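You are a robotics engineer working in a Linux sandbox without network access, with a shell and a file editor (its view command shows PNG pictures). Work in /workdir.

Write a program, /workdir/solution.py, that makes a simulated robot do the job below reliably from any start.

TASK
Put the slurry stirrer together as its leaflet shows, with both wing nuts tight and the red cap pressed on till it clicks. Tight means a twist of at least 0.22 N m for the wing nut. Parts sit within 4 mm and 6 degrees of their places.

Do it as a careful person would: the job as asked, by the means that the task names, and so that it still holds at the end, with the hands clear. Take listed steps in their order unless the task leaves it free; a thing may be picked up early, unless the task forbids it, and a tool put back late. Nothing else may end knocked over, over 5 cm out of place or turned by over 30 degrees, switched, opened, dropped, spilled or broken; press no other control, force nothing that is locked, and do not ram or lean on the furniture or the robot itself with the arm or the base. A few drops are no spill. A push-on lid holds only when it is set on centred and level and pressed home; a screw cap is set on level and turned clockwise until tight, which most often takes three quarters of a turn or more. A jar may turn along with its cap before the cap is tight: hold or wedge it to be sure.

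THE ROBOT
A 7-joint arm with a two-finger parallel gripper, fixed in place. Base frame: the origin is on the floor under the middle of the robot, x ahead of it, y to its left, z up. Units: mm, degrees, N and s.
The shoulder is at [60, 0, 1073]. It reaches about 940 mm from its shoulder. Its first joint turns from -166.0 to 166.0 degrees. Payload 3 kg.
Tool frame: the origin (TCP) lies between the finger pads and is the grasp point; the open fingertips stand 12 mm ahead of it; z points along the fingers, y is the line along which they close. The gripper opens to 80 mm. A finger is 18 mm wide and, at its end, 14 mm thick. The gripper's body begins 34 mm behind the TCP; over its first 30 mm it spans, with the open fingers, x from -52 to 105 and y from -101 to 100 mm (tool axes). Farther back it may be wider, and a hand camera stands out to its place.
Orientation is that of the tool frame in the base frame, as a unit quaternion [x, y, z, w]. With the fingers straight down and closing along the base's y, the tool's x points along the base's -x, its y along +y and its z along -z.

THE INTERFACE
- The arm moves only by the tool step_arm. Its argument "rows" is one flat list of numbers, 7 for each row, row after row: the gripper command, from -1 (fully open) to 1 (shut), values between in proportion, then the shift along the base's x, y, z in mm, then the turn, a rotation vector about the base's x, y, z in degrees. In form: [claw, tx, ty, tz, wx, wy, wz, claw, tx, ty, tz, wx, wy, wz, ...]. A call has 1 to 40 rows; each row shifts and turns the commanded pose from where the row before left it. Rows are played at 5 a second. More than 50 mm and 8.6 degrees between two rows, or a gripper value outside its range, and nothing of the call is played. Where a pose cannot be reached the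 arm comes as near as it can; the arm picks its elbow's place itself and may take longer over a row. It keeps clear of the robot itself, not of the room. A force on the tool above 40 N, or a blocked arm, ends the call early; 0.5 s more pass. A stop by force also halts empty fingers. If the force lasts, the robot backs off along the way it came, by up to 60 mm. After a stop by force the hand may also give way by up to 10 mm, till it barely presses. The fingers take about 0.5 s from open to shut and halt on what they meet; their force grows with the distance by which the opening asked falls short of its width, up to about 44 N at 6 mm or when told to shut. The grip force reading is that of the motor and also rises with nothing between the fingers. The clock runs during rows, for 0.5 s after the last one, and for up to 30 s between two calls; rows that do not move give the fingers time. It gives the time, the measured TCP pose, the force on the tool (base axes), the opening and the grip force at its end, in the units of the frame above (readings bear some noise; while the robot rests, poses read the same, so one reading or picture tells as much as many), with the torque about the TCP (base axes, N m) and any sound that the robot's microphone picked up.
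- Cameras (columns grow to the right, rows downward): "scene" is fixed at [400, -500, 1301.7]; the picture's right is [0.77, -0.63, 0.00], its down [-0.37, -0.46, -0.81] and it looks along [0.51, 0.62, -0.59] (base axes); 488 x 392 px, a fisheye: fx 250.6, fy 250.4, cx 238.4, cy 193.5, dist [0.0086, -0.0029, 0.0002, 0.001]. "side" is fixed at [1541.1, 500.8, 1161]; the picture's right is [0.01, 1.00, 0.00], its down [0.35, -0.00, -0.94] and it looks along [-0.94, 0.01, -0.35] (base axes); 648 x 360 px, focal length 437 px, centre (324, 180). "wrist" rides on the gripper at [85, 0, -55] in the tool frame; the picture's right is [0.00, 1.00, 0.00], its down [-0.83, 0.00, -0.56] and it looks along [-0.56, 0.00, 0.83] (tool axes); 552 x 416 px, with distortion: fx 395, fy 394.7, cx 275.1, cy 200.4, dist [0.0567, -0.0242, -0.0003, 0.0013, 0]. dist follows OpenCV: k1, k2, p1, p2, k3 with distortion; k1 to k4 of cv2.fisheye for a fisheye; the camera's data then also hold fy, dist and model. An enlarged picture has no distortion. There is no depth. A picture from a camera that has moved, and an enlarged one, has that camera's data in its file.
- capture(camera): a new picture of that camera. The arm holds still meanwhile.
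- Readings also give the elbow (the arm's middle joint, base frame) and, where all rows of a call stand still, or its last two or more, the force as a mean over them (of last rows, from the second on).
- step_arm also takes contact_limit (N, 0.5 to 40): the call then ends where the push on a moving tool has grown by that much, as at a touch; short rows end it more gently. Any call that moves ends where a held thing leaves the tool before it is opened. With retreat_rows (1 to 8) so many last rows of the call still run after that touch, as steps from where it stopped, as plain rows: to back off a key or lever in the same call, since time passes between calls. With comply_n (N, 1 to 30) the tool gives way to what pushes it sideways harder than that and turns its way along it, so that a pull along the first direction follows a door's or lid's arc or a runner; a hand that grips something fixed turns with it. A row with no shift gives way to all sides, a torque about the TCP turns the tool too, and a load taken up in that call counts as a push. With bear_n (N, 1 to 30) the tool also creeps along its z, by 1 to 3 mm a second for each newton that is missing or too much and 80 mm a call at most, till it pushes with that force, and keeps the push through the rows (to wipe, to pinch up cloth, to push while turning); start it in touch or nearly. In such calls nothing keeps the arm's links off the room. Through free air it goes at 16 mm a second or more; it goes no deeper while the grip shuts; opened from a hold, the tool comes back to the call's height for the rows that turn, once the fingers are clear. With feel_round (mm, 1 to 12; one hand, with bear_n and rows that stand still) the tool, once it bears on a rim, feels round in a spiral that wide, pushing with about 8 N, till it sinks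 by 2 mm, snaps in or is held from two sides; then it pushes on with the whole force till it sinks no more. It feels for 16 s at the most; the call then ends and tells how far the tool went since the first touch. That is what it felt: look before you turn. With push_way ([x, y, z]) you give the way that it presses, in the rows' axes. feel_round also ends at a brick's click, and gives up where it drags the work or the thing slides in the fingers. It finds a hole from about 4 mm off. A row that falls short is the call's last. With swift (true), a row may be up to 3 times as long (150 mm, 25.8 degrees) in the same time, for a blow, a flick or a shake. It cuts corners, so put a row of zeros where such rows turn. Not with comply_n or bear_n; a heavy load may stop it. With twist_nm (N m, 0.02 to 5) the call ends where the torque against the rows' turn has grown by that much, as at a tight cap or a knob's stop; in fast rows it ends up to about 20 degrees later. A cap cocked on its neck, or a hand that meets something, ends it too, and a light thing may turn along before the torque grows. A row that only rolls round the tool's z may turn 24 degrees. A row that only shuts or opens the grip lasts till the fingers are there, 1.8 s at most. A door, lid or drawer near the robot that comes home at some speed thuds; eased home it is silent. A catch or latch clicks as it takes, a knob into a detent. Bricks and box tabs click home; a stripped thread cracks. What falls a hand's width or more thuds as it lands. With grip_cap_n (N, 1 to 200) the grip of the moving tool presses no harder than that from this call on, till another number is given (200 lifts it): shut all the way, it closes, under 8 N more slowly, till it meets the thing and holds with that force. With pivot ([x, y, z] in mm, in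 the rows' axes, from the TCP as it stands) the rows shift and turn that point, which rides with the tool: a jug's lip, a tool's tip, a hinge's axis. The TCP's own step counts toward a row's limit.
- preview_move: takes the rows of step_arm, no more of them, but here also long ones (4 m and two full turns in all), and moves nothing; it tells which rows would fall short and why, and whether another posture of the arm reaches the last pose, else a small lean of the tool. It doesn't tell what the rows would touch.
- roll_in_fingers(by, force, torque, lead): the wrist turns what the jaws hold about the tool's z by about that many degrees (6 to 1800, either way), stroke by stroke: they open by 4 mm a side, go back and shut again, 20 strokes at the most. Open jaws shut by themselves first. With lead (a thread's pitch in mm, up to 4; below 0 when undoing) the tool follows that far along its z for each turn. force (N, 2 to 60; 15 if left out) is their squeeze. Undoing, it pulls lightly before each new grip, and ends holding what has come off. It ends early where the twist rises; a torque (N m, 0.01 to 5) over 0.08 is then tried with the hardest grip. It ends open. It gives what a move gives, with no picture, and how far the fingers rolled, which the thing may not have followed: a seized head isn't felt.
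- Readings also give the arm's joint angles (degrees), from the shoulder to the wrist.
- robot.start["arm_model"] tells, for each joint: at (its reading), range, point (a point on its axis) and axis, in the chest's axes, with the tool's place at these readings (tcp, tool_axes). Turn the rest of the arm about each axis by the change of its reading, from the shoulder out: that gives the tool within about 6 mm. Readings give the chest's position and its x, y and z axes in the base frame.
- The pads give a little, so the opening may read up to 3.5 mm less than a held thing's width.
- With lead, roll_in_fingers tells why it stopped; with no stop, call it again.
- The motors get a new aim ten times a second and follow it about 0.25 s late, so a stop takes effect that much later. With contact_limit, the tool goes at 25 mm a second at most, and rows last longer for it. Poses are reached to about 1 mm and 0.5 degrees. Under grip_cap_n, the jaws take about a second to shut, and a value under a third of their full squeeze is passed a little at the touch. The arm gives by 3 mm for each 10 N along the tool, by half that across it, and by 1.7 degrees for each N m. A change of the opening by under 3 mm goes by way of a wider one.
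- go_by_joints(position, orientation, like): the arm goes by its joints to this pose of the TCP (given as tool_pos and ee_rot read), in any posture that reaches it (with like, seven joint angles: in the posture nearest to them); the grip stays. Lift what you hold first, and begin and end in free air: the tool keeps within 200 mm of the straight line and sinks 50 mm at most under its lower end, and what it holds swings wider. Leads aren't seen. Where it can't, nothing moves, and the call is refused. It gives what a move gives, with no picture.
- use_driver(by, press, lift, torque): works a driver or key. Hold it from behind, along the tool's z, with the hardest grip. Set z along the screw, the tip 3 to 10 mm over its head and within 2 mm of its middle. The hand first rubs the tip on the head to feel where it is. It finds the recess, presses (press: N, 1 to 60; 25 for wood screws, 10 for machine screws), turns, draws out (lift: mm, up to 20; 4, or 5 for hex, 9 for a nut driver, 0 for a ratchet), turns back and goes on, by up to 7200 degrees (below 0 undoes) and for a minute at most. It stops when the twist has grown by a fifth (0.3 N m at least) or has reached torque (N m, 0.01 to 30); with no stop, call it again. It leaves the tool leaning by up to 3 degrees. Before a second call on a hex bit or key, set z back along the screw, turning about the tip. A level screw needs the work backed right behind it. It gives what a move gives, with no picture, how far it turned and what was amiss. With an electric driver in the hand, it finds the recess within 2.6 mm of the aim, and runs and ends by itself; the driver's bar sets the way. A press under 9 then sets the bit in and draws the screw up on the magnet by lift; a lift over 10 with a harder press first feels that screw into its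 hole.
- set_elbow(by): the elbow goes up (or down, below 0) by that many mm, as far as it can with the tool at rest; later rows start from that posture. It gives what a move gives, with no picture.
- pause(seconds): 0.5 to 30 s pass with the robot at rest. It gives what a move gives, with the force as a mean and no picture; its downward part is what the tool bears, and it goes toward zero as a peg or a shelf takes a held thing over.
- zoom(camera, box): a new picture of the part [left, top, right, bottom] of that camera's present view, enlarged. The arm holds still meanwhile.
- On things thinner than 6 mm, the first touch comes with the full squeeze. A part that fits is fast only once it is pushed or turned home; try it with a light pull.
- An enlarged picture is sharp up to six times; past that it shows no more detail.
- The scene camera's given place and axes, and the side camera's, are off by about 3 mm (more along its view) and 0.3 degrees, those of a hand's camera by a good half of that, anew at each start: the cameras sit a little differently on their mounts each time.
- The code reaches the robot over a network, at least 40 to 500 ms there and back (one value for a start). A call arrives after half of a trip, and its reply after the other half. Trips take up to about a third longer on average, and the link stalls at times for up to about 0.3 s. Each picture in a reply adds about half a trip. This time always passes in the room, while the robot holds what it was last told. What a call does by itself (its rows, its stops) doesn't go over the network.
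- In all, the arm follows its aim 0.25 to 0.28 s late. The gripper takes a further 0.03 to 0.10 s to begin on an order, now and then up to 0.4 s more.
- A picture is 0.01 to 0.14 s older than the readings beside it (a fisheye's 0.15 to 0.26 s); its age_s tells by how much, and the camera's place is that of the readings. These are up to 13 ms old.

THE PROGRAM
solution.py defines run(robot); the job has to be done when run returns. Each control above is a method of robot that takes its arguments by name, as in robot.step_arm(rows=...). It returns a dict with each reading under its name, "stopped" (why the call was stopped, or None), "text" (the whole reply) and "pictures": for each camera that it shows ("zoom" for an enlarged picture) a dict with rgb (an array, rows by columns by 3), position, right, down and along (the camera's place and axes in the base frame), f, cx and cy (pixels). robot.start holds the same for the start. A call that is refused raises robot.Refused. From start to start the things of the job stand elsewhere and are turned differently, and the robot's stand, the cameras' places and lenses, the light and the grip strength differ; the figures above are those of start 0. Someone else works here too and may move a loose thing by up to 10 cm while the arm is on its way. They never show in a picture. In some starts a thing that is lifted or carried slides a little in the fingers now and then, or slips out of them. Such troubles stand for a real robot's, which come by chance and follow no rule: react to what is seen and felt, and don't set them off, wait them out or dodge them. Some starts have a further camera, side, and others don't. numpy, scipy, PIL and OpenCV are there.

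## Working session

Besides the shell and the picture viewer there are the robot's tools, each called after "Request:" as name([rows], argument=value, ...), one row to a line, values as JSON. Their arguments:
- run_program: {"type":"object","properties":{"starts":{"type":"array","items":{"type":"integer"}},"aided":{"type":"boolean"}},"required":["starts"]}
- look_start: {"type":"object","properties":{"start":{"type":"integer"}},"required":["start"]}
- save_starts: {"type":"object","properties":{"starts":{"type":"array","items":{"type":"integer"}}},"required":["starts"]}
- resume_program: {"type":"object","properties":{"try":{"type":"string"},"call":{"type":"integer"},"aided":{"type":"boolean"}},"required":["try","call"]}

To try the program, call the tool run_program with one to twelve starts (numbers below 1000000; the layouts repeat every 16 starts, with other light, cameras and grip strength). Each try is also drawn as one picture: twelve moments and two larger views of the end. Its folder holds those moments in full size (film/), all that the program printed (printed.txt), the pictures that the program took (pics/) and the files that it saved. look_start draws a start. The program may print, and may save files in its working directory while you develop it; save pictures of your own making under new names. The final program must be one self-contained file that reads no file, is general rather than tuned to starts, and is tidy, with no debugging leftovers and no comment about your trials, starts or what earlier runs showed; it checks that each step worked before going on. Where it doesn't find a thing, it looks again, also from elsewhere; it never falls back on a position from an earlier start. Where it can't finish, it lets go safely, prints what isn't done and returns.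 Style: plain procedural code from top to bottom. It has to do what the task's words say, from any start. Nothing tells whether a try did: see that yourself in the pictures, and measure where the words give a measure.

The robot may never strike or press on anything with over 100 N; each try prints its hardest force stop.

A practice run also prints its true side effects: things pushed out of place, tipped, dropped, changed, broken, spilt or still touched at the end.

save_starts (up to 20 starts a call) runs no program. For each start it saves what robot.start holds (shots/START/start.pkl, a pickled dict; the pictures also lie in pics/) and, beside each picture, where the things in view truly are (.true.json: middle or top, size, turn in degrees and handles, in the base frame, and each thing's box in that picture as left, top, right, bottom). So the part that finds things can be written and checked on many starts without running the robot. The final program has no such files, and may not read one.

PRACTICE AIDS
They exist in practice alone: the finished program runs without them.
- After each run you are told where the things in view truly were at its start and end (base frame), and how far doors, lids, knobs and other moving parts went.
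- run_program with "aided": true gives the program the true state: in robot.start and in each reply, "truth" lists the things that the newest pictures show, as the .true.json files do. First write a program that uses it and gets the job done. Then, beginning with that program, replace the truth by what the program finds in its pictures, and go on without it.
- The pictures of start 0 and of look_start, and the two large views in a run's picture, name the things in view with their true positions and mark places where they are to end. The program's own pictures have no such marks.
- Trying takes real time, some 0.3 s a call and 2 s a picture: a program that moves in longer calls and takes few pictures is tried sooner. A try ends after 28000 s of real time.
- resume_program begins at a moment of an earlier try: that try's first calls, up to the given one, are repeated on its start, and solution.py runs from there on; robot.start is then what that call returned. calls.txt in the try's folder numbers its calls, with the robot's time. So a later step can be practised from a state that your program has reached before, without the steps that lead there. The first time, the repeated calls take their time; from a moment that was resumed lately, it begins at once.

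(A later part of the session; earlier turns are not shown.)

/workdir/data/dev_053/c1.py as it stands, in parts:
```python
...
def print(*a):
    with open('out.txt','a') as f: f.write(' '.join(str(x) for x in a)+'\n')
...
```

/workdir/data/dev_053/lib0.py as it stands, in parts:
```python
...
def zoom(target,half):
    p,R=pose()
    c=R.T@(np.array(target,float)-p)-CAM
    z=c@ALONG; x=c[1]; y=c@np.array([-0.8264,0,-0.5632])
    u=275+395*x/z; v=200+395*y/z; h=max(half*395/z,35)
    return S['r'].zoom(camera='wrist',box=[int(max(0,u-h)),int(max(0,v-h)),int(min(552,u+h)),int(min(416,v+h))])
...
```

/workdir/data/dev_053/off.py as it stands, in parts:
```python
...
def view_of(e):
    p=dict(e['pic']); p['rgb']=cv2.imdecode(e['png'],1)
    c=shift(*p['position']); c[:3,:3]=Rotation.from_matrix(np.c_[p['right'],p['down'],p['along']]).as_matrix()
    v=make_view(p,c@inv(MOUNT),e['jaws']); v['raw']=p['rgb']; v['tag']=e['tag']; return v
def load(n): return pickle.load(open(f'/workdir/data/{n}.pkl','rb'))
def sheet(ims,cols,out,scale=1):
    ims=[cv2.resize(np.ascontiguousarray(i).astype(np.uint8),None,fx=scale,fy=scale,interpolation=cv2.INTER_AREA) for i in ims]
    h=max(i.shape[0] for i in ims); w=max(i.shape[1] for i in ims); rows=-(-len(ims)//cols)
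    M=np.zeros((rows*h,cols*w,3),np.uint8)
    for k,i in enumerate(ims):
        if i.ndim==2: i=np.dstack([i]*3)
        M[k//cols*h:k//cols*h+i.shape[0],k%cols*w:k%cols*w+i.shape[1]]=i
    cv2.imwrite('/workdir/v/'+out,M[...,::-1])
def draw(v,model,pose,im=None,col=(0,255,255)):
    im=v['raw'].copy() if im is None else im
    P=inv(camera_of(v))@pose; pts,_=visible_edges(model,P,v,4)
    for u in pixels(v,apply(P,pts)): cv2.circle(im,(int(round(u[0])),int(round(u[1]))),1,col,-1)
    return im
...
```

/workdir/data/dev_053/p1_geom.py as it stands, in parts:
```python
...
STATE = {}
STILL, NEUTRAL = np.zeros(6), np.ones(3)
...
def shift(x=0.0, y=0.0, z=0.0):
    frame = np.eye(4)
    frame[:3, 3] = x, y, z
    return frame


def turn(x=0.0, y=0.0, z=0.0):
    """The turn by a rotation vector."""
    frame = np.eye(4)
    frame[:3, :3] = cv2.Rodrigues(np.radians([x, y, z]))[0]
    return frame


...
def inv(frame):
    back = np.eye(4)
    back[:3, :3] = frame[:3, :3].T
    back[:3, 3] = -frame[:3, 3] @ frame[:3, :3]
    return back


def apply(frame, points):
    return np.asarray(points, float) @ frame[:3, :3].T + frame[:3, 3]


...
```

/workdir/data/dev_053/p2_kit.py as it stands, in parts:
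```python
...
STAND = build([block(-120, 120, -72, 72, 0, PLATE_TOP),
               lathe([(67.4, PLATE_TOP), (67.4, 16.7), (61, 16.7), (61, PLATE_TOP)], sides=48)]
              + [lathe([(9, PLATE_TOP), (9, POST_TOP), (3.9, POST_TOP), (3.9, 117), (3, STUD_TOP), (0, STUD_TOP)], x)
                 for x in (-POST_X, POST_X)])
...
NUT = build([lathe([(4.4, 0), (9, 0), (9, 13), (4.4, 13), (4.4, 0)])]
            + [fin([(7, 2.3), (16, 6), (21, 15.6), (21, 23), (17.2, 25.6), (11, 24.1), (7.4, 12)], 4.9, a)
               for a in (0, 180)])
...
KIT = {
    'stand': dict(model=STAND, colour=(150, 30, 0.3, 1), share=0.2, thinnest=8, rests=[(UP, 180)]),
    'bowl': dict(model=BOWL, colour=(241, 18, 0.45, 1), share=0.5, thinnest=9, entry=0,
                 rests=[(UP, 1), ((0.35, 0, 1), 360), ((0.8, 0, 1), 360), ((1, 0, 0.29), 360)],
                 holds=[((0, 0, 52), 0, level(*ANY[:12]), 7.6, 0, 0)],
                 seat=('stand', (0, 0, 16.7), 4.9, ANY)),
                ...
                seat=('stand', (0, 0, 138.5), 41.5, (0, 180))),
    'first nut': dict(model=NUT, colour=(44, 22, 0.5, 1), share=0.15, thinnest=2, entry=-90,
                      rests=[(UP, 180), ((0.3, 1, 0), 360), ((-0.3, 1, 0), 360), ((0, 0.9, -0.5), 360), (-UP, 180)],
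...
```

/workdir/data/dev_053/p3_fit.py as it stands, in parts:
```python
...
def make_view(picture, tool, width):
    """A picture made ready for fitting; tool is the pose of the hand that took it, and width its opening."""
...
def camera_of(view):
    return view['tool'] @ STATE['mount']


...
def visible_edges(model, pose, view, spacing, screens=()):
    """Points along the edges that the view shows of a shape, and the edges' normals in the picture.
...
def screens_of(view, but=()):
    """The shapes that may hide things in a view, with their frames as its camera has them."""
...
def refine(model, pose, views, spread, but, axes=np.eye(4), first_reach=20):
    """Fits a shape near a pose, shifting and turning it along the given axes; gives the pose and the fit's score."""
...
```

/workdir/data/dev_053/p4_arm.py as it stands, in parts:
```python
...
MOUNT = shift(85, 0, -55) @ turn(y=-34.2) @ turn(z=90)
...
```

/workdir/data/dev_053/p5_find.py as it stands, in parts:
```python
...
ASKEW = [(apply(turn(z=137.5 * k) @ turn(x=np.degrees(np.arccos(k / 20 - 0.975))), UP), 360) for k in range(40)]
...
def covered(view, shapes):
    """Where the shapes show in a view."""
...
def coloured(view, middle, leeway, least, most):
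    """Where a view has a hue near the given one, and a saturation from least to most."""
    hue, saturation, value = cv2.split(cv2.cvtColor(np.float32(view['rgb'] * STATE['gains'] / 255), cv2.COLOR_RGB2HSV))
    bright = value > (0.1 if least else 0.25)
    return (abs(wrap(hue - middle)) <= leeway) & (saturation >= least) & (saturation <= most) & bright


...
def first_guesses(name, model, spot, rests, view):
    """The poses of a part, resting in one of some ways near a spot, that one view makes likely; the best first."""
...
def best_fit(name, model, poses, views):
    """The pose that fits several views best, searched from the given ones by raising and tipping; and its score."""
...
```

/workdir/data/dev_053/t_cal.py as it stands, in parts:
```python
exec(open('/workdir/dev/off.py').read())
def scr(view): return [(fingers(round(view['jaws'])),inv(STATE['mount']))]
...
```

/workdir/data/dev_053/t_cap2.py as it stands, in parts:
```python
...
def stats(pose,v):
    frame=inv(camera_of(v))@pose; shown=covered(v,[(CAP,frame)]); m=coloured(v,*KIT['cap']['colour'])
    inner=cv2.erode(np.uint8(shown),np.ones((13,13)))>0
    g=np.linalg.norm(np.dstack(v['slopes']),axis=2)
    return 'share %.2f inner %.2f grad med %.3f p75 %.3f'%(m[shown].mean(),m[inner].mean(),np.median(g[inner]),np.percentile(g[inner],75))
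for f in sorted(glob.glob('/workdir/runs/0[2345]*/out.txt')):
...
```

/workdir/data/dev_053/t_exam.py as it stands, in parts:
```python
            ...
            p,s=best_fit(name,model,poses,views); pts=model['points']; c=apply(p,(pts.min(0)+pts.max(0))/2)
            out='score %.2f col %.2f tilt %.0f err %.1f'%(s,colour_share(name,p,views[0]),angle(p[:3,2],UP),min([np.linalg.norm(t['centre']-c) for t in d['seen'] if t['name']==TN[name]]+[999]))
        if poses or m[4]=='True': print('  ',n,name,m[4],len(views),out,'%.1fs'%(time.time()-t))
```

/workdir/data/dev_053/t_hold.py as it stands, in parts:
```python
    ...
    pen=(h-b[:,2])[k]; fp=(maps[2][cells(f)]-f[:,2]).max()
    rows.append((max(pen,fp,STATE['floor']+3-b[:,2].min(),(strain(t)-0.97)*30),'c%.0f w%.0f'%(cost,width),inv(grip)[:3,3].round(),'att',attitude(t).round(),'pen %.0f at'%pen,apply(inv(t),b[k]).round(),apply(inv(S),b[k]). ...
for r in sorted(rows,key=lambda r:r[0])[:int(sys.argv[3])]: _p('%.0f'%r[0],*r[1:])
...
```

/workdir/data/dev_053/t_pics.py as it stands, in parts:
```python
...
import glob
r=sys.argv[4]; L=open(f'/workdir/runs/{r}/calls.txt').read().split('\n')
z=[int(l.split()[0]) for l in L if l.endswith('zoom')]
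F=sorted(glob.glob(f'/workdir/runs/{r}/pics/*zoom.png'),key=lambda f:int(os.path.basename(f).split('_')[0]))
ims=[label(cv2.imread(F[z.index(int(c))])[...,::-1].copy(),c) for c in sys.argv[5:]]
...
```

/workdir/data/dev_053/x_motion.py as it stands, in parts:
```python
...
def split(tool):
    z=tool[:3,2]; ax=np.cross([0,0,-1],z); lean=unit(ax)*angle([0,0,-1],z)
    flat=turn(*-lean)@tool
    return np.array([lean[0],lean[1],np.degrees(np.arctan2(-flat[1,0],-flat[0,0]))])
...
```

View /workdir/v/a.png

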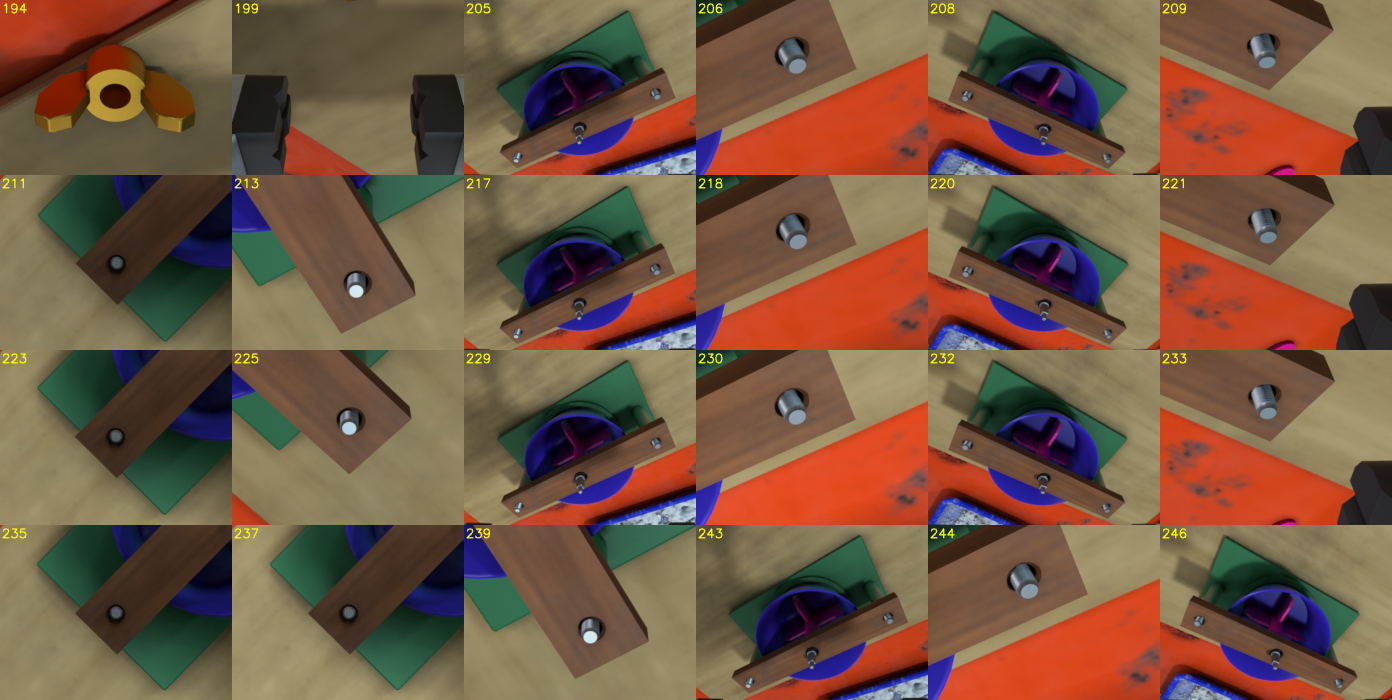

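View /workdir/v/b.png

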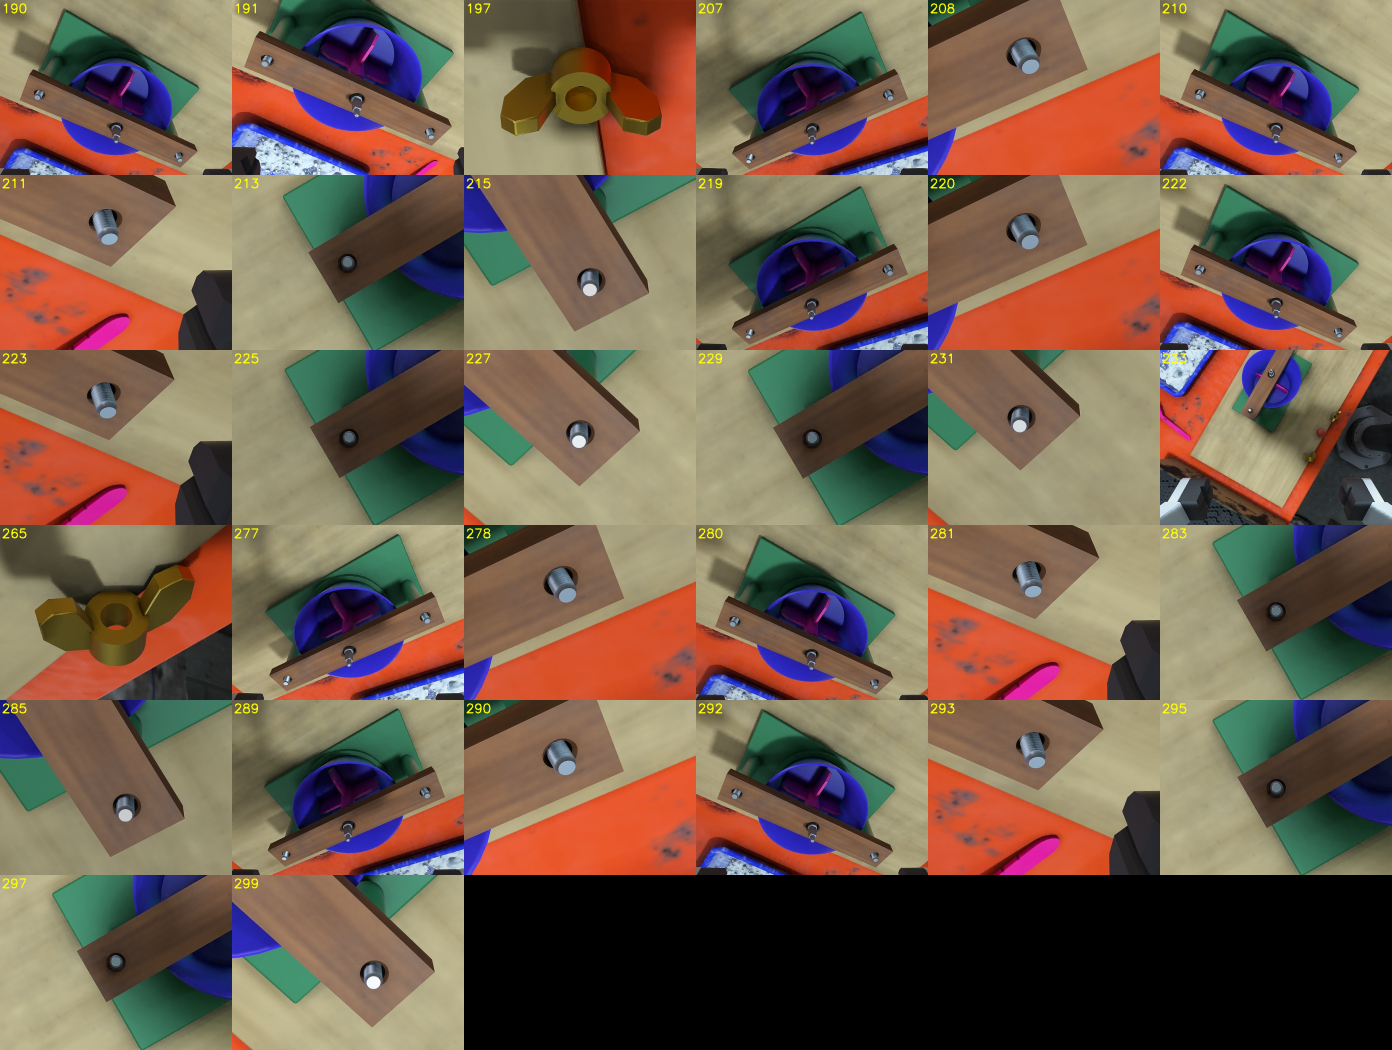

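```bash
cd /workdir && cat > dev/t_perch.py <<'E'
exec(open('/workdir/dev/off.py').read())
import glob,json
def zview(r,c):
    L=open(f'/workdir/runs/{r}/calls.txt').read().split('\n'); z=[int(l.split()[0]) for l in L if l.endswith('zoom')]
    F=sorted(glob.glob(f'/workdir/runs/{r}/pics/*zoom.png'),key=lambda f:int(os.path.basename(f).split('_')[0]))[z.index(c)]
    p=json.load(open(F[:-3]+'json')); p['rgb']=cv2.imread(F)[...,::-1].copy()
    c=shift(*p['position']); c[:3,:3]=Rotation.from_matrix(np.c_[p['right'],p['down'],p['along']]).as_matrix()
    v=make_view(p,c@inv(MOUNT),80); v['raw']=p['rgb']; return v
ims=[]
for r,xy,wide,pairs in (('053_start404',(483,547),(205,208),((211,213),(223,225),(237,239))),('053_start406',(342,617),(207,210),((213,215),(225,227),(283,285)))):
    STATE.update(poses={},gains=NEUTRAL,floor=759)
    S,s=refine(STAND,shift(*xy,759)@turn(z=-45),[zview(r,c) for c in wide],(5,5,3,.01,.01,3),['stand']); STATE['floor']=S[2,3]
    STATE['poses']={'stand':S,'bowl':S@shift(z=11.8),'paddle':S@shift(z=15.5),'bar':S@shift(z=97)}
    for a,b in pairs:
        V=[zview(r,a),zview(r,b)]
        for rests in (KIT['first nut']['rests'],ASKEW):
            P=first_guesses('first nut',NUT,apply(S,[-102,0,126]),rests,V[0])
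            if not P: print(r,a,len(rests),'none'); continue
            pose,sc=best_fit('first nut',NUT,P,V); pts=apply(inv(S)@pose,NUT['points'])
            n=[len(visible_edges(NUT,inv(camera_of(v))@pose,v,5,screens_of(v,['first nut']))[0])/len(visible_edges(NUT,inv(camera_of(v))@pose,v,5)[0]) for v in V]
            sh=covered(V[0],[(NUT,inv(camera_of(V[0]))@pose)])
            print(r,a,len(rests),'score %.2f'%sc,'mid',pts.mean(0).round(),'low %.0f'%pts[:,2].min(),'visible',np.array(n),'share %.2f'%coloured(V[0],*KIT['first nut']['colour'])[sh].mean())
            ims.append(draw(V[0],NUT,pose))
sheet(ims,4,'a.png',0.55)
E
python3 dev/t_perch.py
```

```text
053_start404 211 5 score 0.13 mid [-103.    1.  129.] low 114 visible [1. 1.] share 0.49
053_start404 211 40 score 0.88 mid [-89.  -6.  94.] low 83 visible [0.   0.04] share 0.77
053_start404 223 5 score 0.80 mid [-88.  -6.  96.] low 84 visible [0.02 0.08] share 0.73
053_start404 223 40 score 0.80 mid [-90.  -6.  96.] low 85 visible [0.02 0.06] share 0.72
053_start404 237 5 score 0.83 mid [-89.  -7.  96.] low 86 visible [0.04 0.07] share 0.66
053_start404 237 40 score 0.86 mid [-90.  -7.  96.] low 85 visible [0.03 0.07] share 0.64
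053_start406 213 5 none
053_start406 213 40 score 0.85 mid [-86.  -7.  90.] low 79 visible [0.  0.1] share 0.14
053_start406 225 5 none
053_start406 225 40 score 0.81 mid [-86.  -6.  89.] low 78 visible [0.   0.32] share 0.26
053_start406 283 5 none
053_start406 283 40 score 0.13 mid [-69. -13. 129.] low 113 visible [1. 1.] share 0.43
```

```bash
cd /workdir; cat dev/p5_find.py; cat dev/t_perch.py
```

```text
# ---------------------------------------------------------------- finding things

TABLE_GUESS, HEADROOM = 750, 290
ASKEW = [(apply(turn(z=137.5 * k) @ turn(x=np.degrees(np.arccos(k / 20 - 0.975))), UP), 360) for k in range(40)]
PLYWOOD, BOARD, WORKTOP = np.array([1.16, 1.06, 0.78]), (42, 10, 0.15, 0.55), (28, 32, 0.2, 1)


def covered(view, shapes):
    """Where the shapes show in a view."""
    mask = np.zeros(view['rgb'].shape[:2], np.uint8)
    for shape, frame in shapes:
        for face in pixels(view, apply(frame, shape['faces'][:, :4])):
            cv2.fillConvexPoly(mask, face.astype(np.int32), 1)
    return cv2.dilate(mask, np.ones((7, 7))) > 0


def coloured(view, middle, leeway, least, most):
    """Where a view has a hue near the given one, and a saturation from least to most."""
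    hue, saturation, value = cv2.split(cv2.cvtColor(np.float32(view['rgb'] * STATE['gains'] / 255), cv2.COLOR_RGB2HSV))
    bright = value > (0.1 if least else 0.25)
    return (abs(wrap(hue - middle)) <= leeway) & (saturation >= least) & (saturation <= most) & bright


def on_level(view, places, height):
    """The points at a height that show at the given places of a view."""
    camera = camera_of(view)
    rays = np.insert((places - view['centre']) / view['f'], 2, 1, axis=-1) @ camera[:3, :3].T
    return camera[:3, 3] + rays * (height - camera[2, 3]) / np.minimum(rays[..., 2:], -0.05)


def radius_of(model):
    return np.linalg.norm(np.ptp(model['points'], axis=0)) / 2


def likely_spots(name, views):
    """The spots of the table where the views show a patch of a part's colour and size, the likeliest first."""
    found = []
    for view in views:
        scale = view['f'] / (camera_of(view)[2, 3] - STATE['floor'])
        size, thinnest = radius_of(KIT[name]['model']) * scale, max(round(KIT[name]['thinnest'] * scale), 1)
        mask = np.uint8(coloured(view, *KIT[name]['colour']) & ~covered(view, screens_of(view)))
        mask = cv2.morphologyEx(mask, cv2.MORPH_OPEN, np.ones((thinnest, thinnest)))
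        _, labels, boxes, _ = cv2.connectedComponentsWithStats(mask)
        alone = mask * (boxes[:, 2:4].max(1) < 3.5 * size)[labels]
        merit = np.max([cv2.GaussianBlur(patches, (0, 0), 0.4 * size) - 1.5 * cv2.GaussianBlur(patches, (0, 0), size)
                        for patches in np.float32([0.4 * mask, alone])], axis=0)
        merit *= cv2.GaussianBlur(np.float32(coloured(view, *WORKTOP)), (0, 0), 1.2 * size) ** 2
        for row, column in np.argwhere((merit > 0.002) & (merit == cv2.dilate(merit, np.ones((int(size),) * 2)))):
            found.append((merit[row, column], on_level(view, np.array([column, row]), STATE['floor'] + 10)))
    if 'stand' in STATE['poses']:
        found = [(merit / (1 + (np.linalg.norm(spot - STATE['poses']['stand'][:3, 3]) / 450) ** 6), spot)
                 for merit, spot in found]
    spots = []
    for _, spot in sorted(found, key=lambda item: -item[0]):
        if all(np.linalg.norm(spot - other) > 0.8 * radius_of(KIT[name]['model']) for other in spots):
            spots.append(spot)
    return spots


def laid(model, up):
    """The pose in which a shape rests on the level z = 0, its middle over the origin, with up pointing upward."""
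    points = apply(swing(up, UP), model['points'])
    return shift(*-(points.min(0) + points.max(0))[:2] / 2, -points[:, 2].min()) @ swing(up, UP)


def slide_to_match(name, model, starts, view):
    """Slides each pose over the picture to where its edges and colour fit best; gives the poses, the best first."""
    camera, grid = camera_of(view), np.dstack(np.meshgrid(*(np.arange(count) for count in view['size'])))
    maps = [edge_strength(view, grid, turn(z=heading)[None, :2, 0]) for heading in np.arange(0, 180, 22.5)]
    maps = [cv2.dilate(strength, np.ones((7, 7))) for strength in maps] + [coloured(view, *KIT[name]['colour'])]
    maps = np.pad([cv2.blur(np.float32(layer), (7, 7))[::4, ::4] for layer in maps], ((0, 0), (35, 35), (35, 35)))
    windows = np.lib.stride_tricks.sliding_window_view(maps, (71, 71), (1, 2))
    inside, found = model['points'][::len(model['points']) // 100 + 1], []
    for pose in starts:
        points, normals = visible_edges(model, inv(camera) @ pose, view, 10)
        if len(points) > 10:
            places = np.clip(pixels(view, apply(inv(camera) @ pose, np.r_[points, inside])), 0, view['size'] - 3)
            columns, rows = (places / 4 + 0.5).astype(int).T
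            bins = np.round(np.degrees(np.arctan2(normals[:, 1], normals[:, 0])) / 22.5).astype(int) % 8
            scores = windows[np.r_[bins, [8] * len(inside)], rows, columns]
            scores = scores[:len(points)].mean(0) + 0.3 * scores[len(points):].mean(0)
            slide = 4 * (np.array(np.unravel_index(scores.argmax(), scores.shape))[::-1] - 35)
            middle = apply(inv(camera) @ pose, points.mean(0))
            found.append((scores.max(), shift(*camera[:3, :2] @ slide * middle[2] / view['f']) @ pose))
    return [pose for _, pose in sorted(found, key=lambda item: -item[0])]


def looks_right(name, pose, view):
    """Whether a view shows a part's colours at a pose.

    The cap has a dark hole in its base alone. The grey crank has a dark knob, and lies on something coloured.
    """
    frame, match = inv(camera_of(view)) @ pose, coloured(view, *KIT[name]['colour'])
    shown, hub, knob = (covered(view, [(shape, frame)]) for shape in (KIT[name]['model'], HUB, KNOB))
    if not shown.any() or match[shown].mean() < KIT[name]['share']:
        return False
    if name == 'cap' and abs(pose[2, 2]) > 0.7:
        rings = lathe([(radius, 18 if pose[2, 2] > 0 else 0) for radius in (2, 6)])
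        inner, outer = sample(view['rgb'], pixels(view, apply(frame, rings))).sum(2)
        return (np.percentile(inner, 25) < 0.7 * np.median(outer)) == (pose[2, 2] < 0)
    if name == 'crank':
        around = (cv2.dilate(np.uint8(shown), np.ones((41, 41))) > 0) & ~shown
        return (hub.any() and knob.any() and coloured(view, 0, 180, 0.2, 1)[around].mean() > 0.6
                and np.median(view['rgb'][knob]) < 0.62 * np.percentile(view['rgb'][hub], 80))
    return True


def first_guesses(name, model, spot, rests, view):
    """The poses of a part, resting in one of some ways near a spot, that one view makes likely; the best first."""
    tries = []
    for (up, period), height in itertools.product(rests, KIT[name].get('heights', [0])):
        headings = range(0, period, 6 if radius_of(model) < 100 else 3)
        place, rest = shift(*spot + (height - 13) * UP), laid(model, up)
        starts = [place @ turn(z=heading) @ rest for heading in headings]
        tries += [refine(model, pose, [view], (8, 8, 40 if name == 'stand' else 5, 10, 10, 10), [name])
                  for pose in slide_to_match(name, model, starts, view)[:3]]
    return [pose for pose, score in sorted(tries, key=lambda item: -item[1])
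            if score > 0.25 and looks_right(name, pose, view)][:4]


def best_fit(name, model, poses, views):
    """The pose that fits several views best, searched from the given ones by raising and tipping; and its score."""
    best, merit, spread = None, -1, (8, 8, 40 if name == 'stand' else 10, 10, 10, 10)
    for _ in range(4):
        tries = [refine(model, pose, views, spread, [name]) for pose in poses]
        pose, score = max(tries, key=lambda item: item[1] + 0.02 * item[0][2, 2])
        if score < merit + 0.02:
            break
        best, merit = pose, score
        poses = [shift(*unit((camera_of(views[0]) - pose)[:3, 3]) * rise) @ pose for rise in (-10, -5, 5, 10)]
        poses += [pose @ turn(*way * 7) for way in level(0, 90, 180, 270)]
    return best, merit


def examine(name, model, spot, rests):
    """Looks at a spot from two sides; gives the score and the pose of the best fit of a part there."""
    lowest = STATE['floor'] + HEADROOM
    if not go_and_face(spot, 410, lowest=lowest):
        return 0, None
    views = [look([spot], 1.3 * radius_of(model) + 20)]
    poses = first_guesses(name, model, spot, rests, views[0])
    if not poses:
        return 0, None
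    points = apply(poses[0], model['points'])
    if go_and_face(points.mean(0), 420, lowest=lowest, other=camera_of(views[0])[:3, 2]):
        views.append(look(points, 15))
    pose, score = best_fit(name, model, poses, views)
    print(name, 'score', score, 'colour', looks_right(name, pose, views[0]), 'tilt', round(angle(pose[:3, 2], UP)))  # DEV
    return score * looks_right(name, pose, views[0]), pose


def find(name, spots, least=0.36):
    """Looks for a part at one spot after another, until it is beyond doubt; tells whether it was found.

    A spot is 10 mm over what the part may lie on. A small part that isn't seen in one of its usual rests is then
    looked for lying any way up.
    """
    solids, tries = KIT[name]['model']['solids'], [(spot, KIT[name]['rests']) for spot in spots[:8]]
    tries += [(spot, ASKEW) for spot in spots[:2] if radius_of(KIT[name]['model']) < 100]
    if name == 'stand':
        solids = solids + [apply(seat, solid) for part, seat in STATE['seats'].items()
                           for solid in KIT[part]['model']['solids']]
    model, best = build(solids), (least, None)
    for spot, rests in tries:
        best = max(best, examine(name, model, spot, rests), key=lambda item: item[0])
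        print('find', name, spot, len(rests), best[0])  # DEV
        if best[0] > 0.45:
            break
    if best[1] is not None:
        STATE['poses'][name] = best[1]
    return best[1] is not None


def edge_points(views):
    """Points over the table on whatever shows an edge or a pattern in three views, the known parts aside."""
    first, size = camera_of(views[0]), tuple(views[0]['size'])
    lens = np.c_[np.diag([views[0]['f']] * 2 + [1])[:, :2], [*views[0]['centre'], 1]]
    patterns = []
    for view in views:
        pattern = np.dstack([layer for rgb in view['slopes'] for layer in (rgb.mean(2), rgb[..., 0] - rgb[..., 2])])
        pattern[covered(view, screens_of(view))] = 0
        patterns.append(pattern / (np.linalg.norm(pattern, axis=2, keepdims=True) + 0.03))
    bulk = cv2.blur(np.abs(patterns[0]).sum(2), (7, 7)) + 1e-6
    nearness, costs = np.linspace(1 / 900, 1 / 180, 130), []
    for near in nearness:
        misfit = 0
        for view, pattern in zip(views[1:], patterns[1:]):
            offset = inv(camera_of(view)) @ first
            mapping = lens @ (offset[:3, :3] + np.outer(offset[:3, 3], UP * near)) @ np.linalg.inv(lens)
            moved = cv2.warpPerspective(pattern, mapping, size, flags=cv2.INTER_LINEAR | cv2.WARP_INVERSE_MAP)
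            misfit = misfit + cv2.absdiff(moved, patterns[0])
        costs.append(cv2.blur(cv2.transform(misfit, np.ones((1, 4))), (7, 7)) / (2 * bulk))
    costs = np.array(costs)
    best = np.clip(costs.argmin(0), 1, len(nearness) - 2)
    before, here, after = (np.take_along_axis(costs, best[None] + k, 0)[0] for k in (-1, 0, 1))
    rival = np.where(abs(np.arange(len(nearness))[:, None, None] - best) > 4, costs, 9).min(0)
    fine = best + np.clip(0.5 * (before - after) / np.maximum(before + after - 2 * here, 1e-6), -0.5, 0.5)
    rows, columns = np.nonzero((here < 0.7) & (here < 0.8 * rival) & (bulk > 0.3))
    depth = 1 / np.interp(fine[rows, columns], np.arange(len(nearness)), nearness)
    points = apply(first, np.c_[columns, rows, np.ones(len(rows))] @ np.linalg.inv(lens).T * depth[:, None])
    contrast = np.linalg.norm(np.dstack(views[0]['slopes']), axis=2)
    sharp = (contrast > 0.7 * cv2.dilate(contrast, np.ones((7, 7))))[rows, columns]
    high = points[:, 2] > STATE['floor'] + 18
    gaps = cKDTree(points[high]).query(points[high & sharp], [25, 700], distance_upper_bound=40)[0]
    return points[high & sharp][(gaps < [6, 40]).all(1)]


def map_board(views):
    """Maps how far each cell of the table lies inside the plywood board's outline, taken a little wide."""
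    grid = middles(np.dstack(np.mgrid[:CELLS, :CELLS]))
    votes = np.zeros((CELLS, CELLS), np.float32)
    for view in views:
        vote = np.float32(np.where(coloured(view, *BOARD), 1, -1) * ~covered(view, screens_of(view)))
        votes += cv2.remap(vote, np.float32(pixels(view, apply(inv(camera_of(view)), grid))), None, cv2.INTER_NEAREST)
    plywood = cv2.morphologyEx(np.uint8(votes > 0), cv2.MORPH_OPEN, np.ones((7, 7)))
    patches = cv2.findContours(plywood, cv2.RETR_EXTERNAL, cv2.CHAIN_APPROX_SIMPLE)[0]
    if patches:
        middle, size, heading = cv2.minAreaRect(max(patches, key=cv2.contourArea))
        outline = cv2.boxPoints((middle, np.add(size, 4), heading)).round().astype(np.int32)
        STATE['board'] = CELL * cv2.distanceTransform(cv2.fillConvexPoly(0 * plywood, outline, 1), cv2.DIST_L2, 5)


def overview(target, sight=-UP):
    """Gives three wide views round a target, taken a hand's width apart."""
    if not go_and_face(target, 520, sight, STATE['floor'] + HEADROOM):
        return []
    station, views = STATE['tool'], [look()]
    for way in camera_of(views[0])[:3, :2].T:
        move(shift(*way * 55 * np.sign(way @ (SHOULDER - station[:3, 3]))) @ station)
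        views.append(look())
    return views


def find_stand():
    """Finds the stand in the present view, or else by looking round the robot; the parts on it go with it."""
    before = STATE['poses'].get('stand')
    for name in ['stand', *STATE['seats']]:
        STATE['poses'].pop(name, None)
    start = bearing(STATE['tool'][:3, 3] - SHOULDER)
    if not find('stand', likely_spots('stand', [look()])):
        for change in (0, -35, 35, -70, 70, -105, 105):
            target = apply(turn(z=np.clip(start + change, -140, 140)), [650, 0, STATE['floor']])
            go_and_face(target, 560, lowest=STATE['floor'] + HEADROOM)
            if find('stand', likely_spots('stand', [look()])):
                break
        else:
            raise Trouble('the stand is nowhere to be seen')
    found = STATE['poses']['stand']
    away = found[:3, 3] - SHOULDER if before is None else before[:3, 1]
    put_stand(shift(*found[:3, 3]) @ turn(z=bearing(found[:3, 0] * np.sign(found[:3, 1] @ away))))


def put_stand(pose):
    STATE['floor'] = pose[2, 3]
    STATE['poses'].update({name: pose @ seat for name, seat in STATE['seats'].items()}, stand=pose)


def calibrate():
    """Measures how the camera sits on the hand, and its colour cast, from views of the stand from all sides."""
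    stand, views = STATE['poses']['stand'], []
    for heading, slant, distance in ((-80, 30, 300), (0, 52, 260), (80, 30, 300), (170, 20, 280), (30, 0, 230)):
        sight = apply(turn(z=bearing(stand[:3, 3] - SHOULDER) + heading) @ turn(y=-slant), -UP)
        if go_and_face(apply(stand, 50 * UP), distance, sight):
            views += [look(apply(stand, STAND['points']))]
            views += [look(apply(stand, [[x, 0, 90], [x, 0, STUD_TOP]]), 15) for x in (-POST_X, POST_X)]

    def placed(values, view):
        return inv(view['tool'] @ MOUNT @ nudge(values[6:])) @ stand @ nudge(values)

    values = None
    for chosen in (views[::3], views[::3], views, views):
        values, score = fit(STAND, chosen, placed, (5, 5, 5, 0.01, 0.01, 3, 3, 3, 4, 0.3, 0.3, 0.3),
                            (25, 18, 12, 8, 5, 4, 3, 2), lambda view: screens_of(view, ['stand']), values)
    print('calibrated', values, score)  # DEV
    if score < 0.3:
        raise Trouble('the stand was not where it had been seen')
    STATE['mount'] = MOUNT @ nudge(values[6:])
    put_stand(stand @ nudge(values))


def balance(view):
    """Takes the colour cast from the plywood round the stand."""
    rim = apply(STATE['poses']['stand'], [[x, y, 0] for x in range(-120, 121, 8) for y in (-100, -90, 85)])
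    colour = np.median(sample(view['rgb'], pixels(view, apply(inv(camera_of(view)), rim))[None])[0], axis=0)
    STATE['gains'] = np.clip(PLYWOOD * colour.mean() / (colour + 1), 0.8, 1.25)


def survey(names):
    """Finds the named parts, looking from elsewhere for any that are missed, and maps what else stands about."""
    stand, triples = STATE['poses']['stand'], []
    for name in names:
        STATE['poses'].pop(name, None)
    for slant, places in (((0, 0, -1), ((-120, -80), (-390, -80), (130, -80), (380, -80))),
                          ((0, 0.5, -1), ((250, 60), (0, -220), (-250, 60))),
                          ((0, -0.3, -1), ((-330, -180), (0, 180), (380, -180)))):
        fresh = [overview(apply(stand, [x, y, 0]), stand[:3, :3] @ slant) for x, y in places]
        triples += [views for views in fresh if views]
        if triples and STATE['gains'] is NEUTRAL:
            balance(triples[0][0])
        names = [name for name in names if not find(name, likely_spots(name, sum(fresh, [])))]
        if not names:
            break
    for name in names:
        find(name, apply(stand, [[x, y, PLATE_TOP + 10] for x in (-100, 100) for y in (-50, 50)]), 0.45)
    map_board(sum(triples, []))
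    STATE['clutter'] = np.concatenate([np.zeros((0, 3)), *map(edge_points, triples)])
exec(open('/workdir/dev/off.py').read())
import glob,json
def zview(r,c):
    L=open(f'/workdir/runs/{r}/calls.txt').read().split('\n'); z=[int(l.split()[0]) for l in L if l.endswith('zoom')]
    F=sorted(glob.glob(f'/workdir/runs/{r}/pics/*zoom.png'),key=lambda f:int(os.path.basename(f).split('_')[0]))[z.index(c)]
    p=json.load(open(F[:-3]+'json')); p['rgb']=cv2.imread(F)[...,::-1].copy()
    c=shift(*p['position']); c[:3,:3]=Rotation.from_matrix(np.c_[p['right'],p['down'],p['along']]).as_matrix()
    v=make_view(p,c@inv(MOUNT),80); v['raw']=p['rgb']; return v
ims=[]
for r,xy,wide,pairs in (('053_start404',(483,547),(205,208),((211,213),(223,225),(237,239))),('053_start406',(342,617),(207,210),((213,215),(225,227),(283,285)))):
    STATE.update(poses={},gains=NEUTRAL,floor=759)
    S,s=refine(STAND,shift(*xy,759)@turn(z=-45),[zview(r,c) for c in wide],(5,5,3,.01,.01,3),['stand']); STATE['floor']=S[2,3]
    STATE['poses']={'stand':S,'bowl':S@shift(z=11.8),'paddle':S@shift(z=15.5),'bar':S@shift(z=97)}
    for a,b in pairs:
        V=[zview(r,a),zview(r,b)]
        for rests in (KIT['first nut']['rests'],ASKEW):
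            P=first_guesses('first nut',NUT,apply(S,[-102,0,126]),rests,V[0])
            if not P: print(r,a,len(rests),'none'); continue
            pose,sc=best_fit('first nut',NUT,P,V); pts=apply(inv(S)@pose,NUT['points'])
            n=[len(visible_edges(NUT,inv(camera_of(v))@pose,v,5,screens_of(v,['first nut']))[0])/len(visible_edges(NUT,inv(camera_of(v))@pose,v,5)[0]) for v in V]
            sh=covered(V[0],[(NUT,inv(camera_of(V[0]))@pose)])
            print(r,a,len(rests),'score %.2f'%sc,'mid',pts.mean(0).round(),'low %.0f'%pts[:,2].min(),'visible',np.array(n),'share %.2f'%coloured(V[0],*KIT['first nut']['colour'])[sh].mean())
            ims.append(draw(V[0],NUT,pose))
sheet(ims,4,'a.png',0.55)
```

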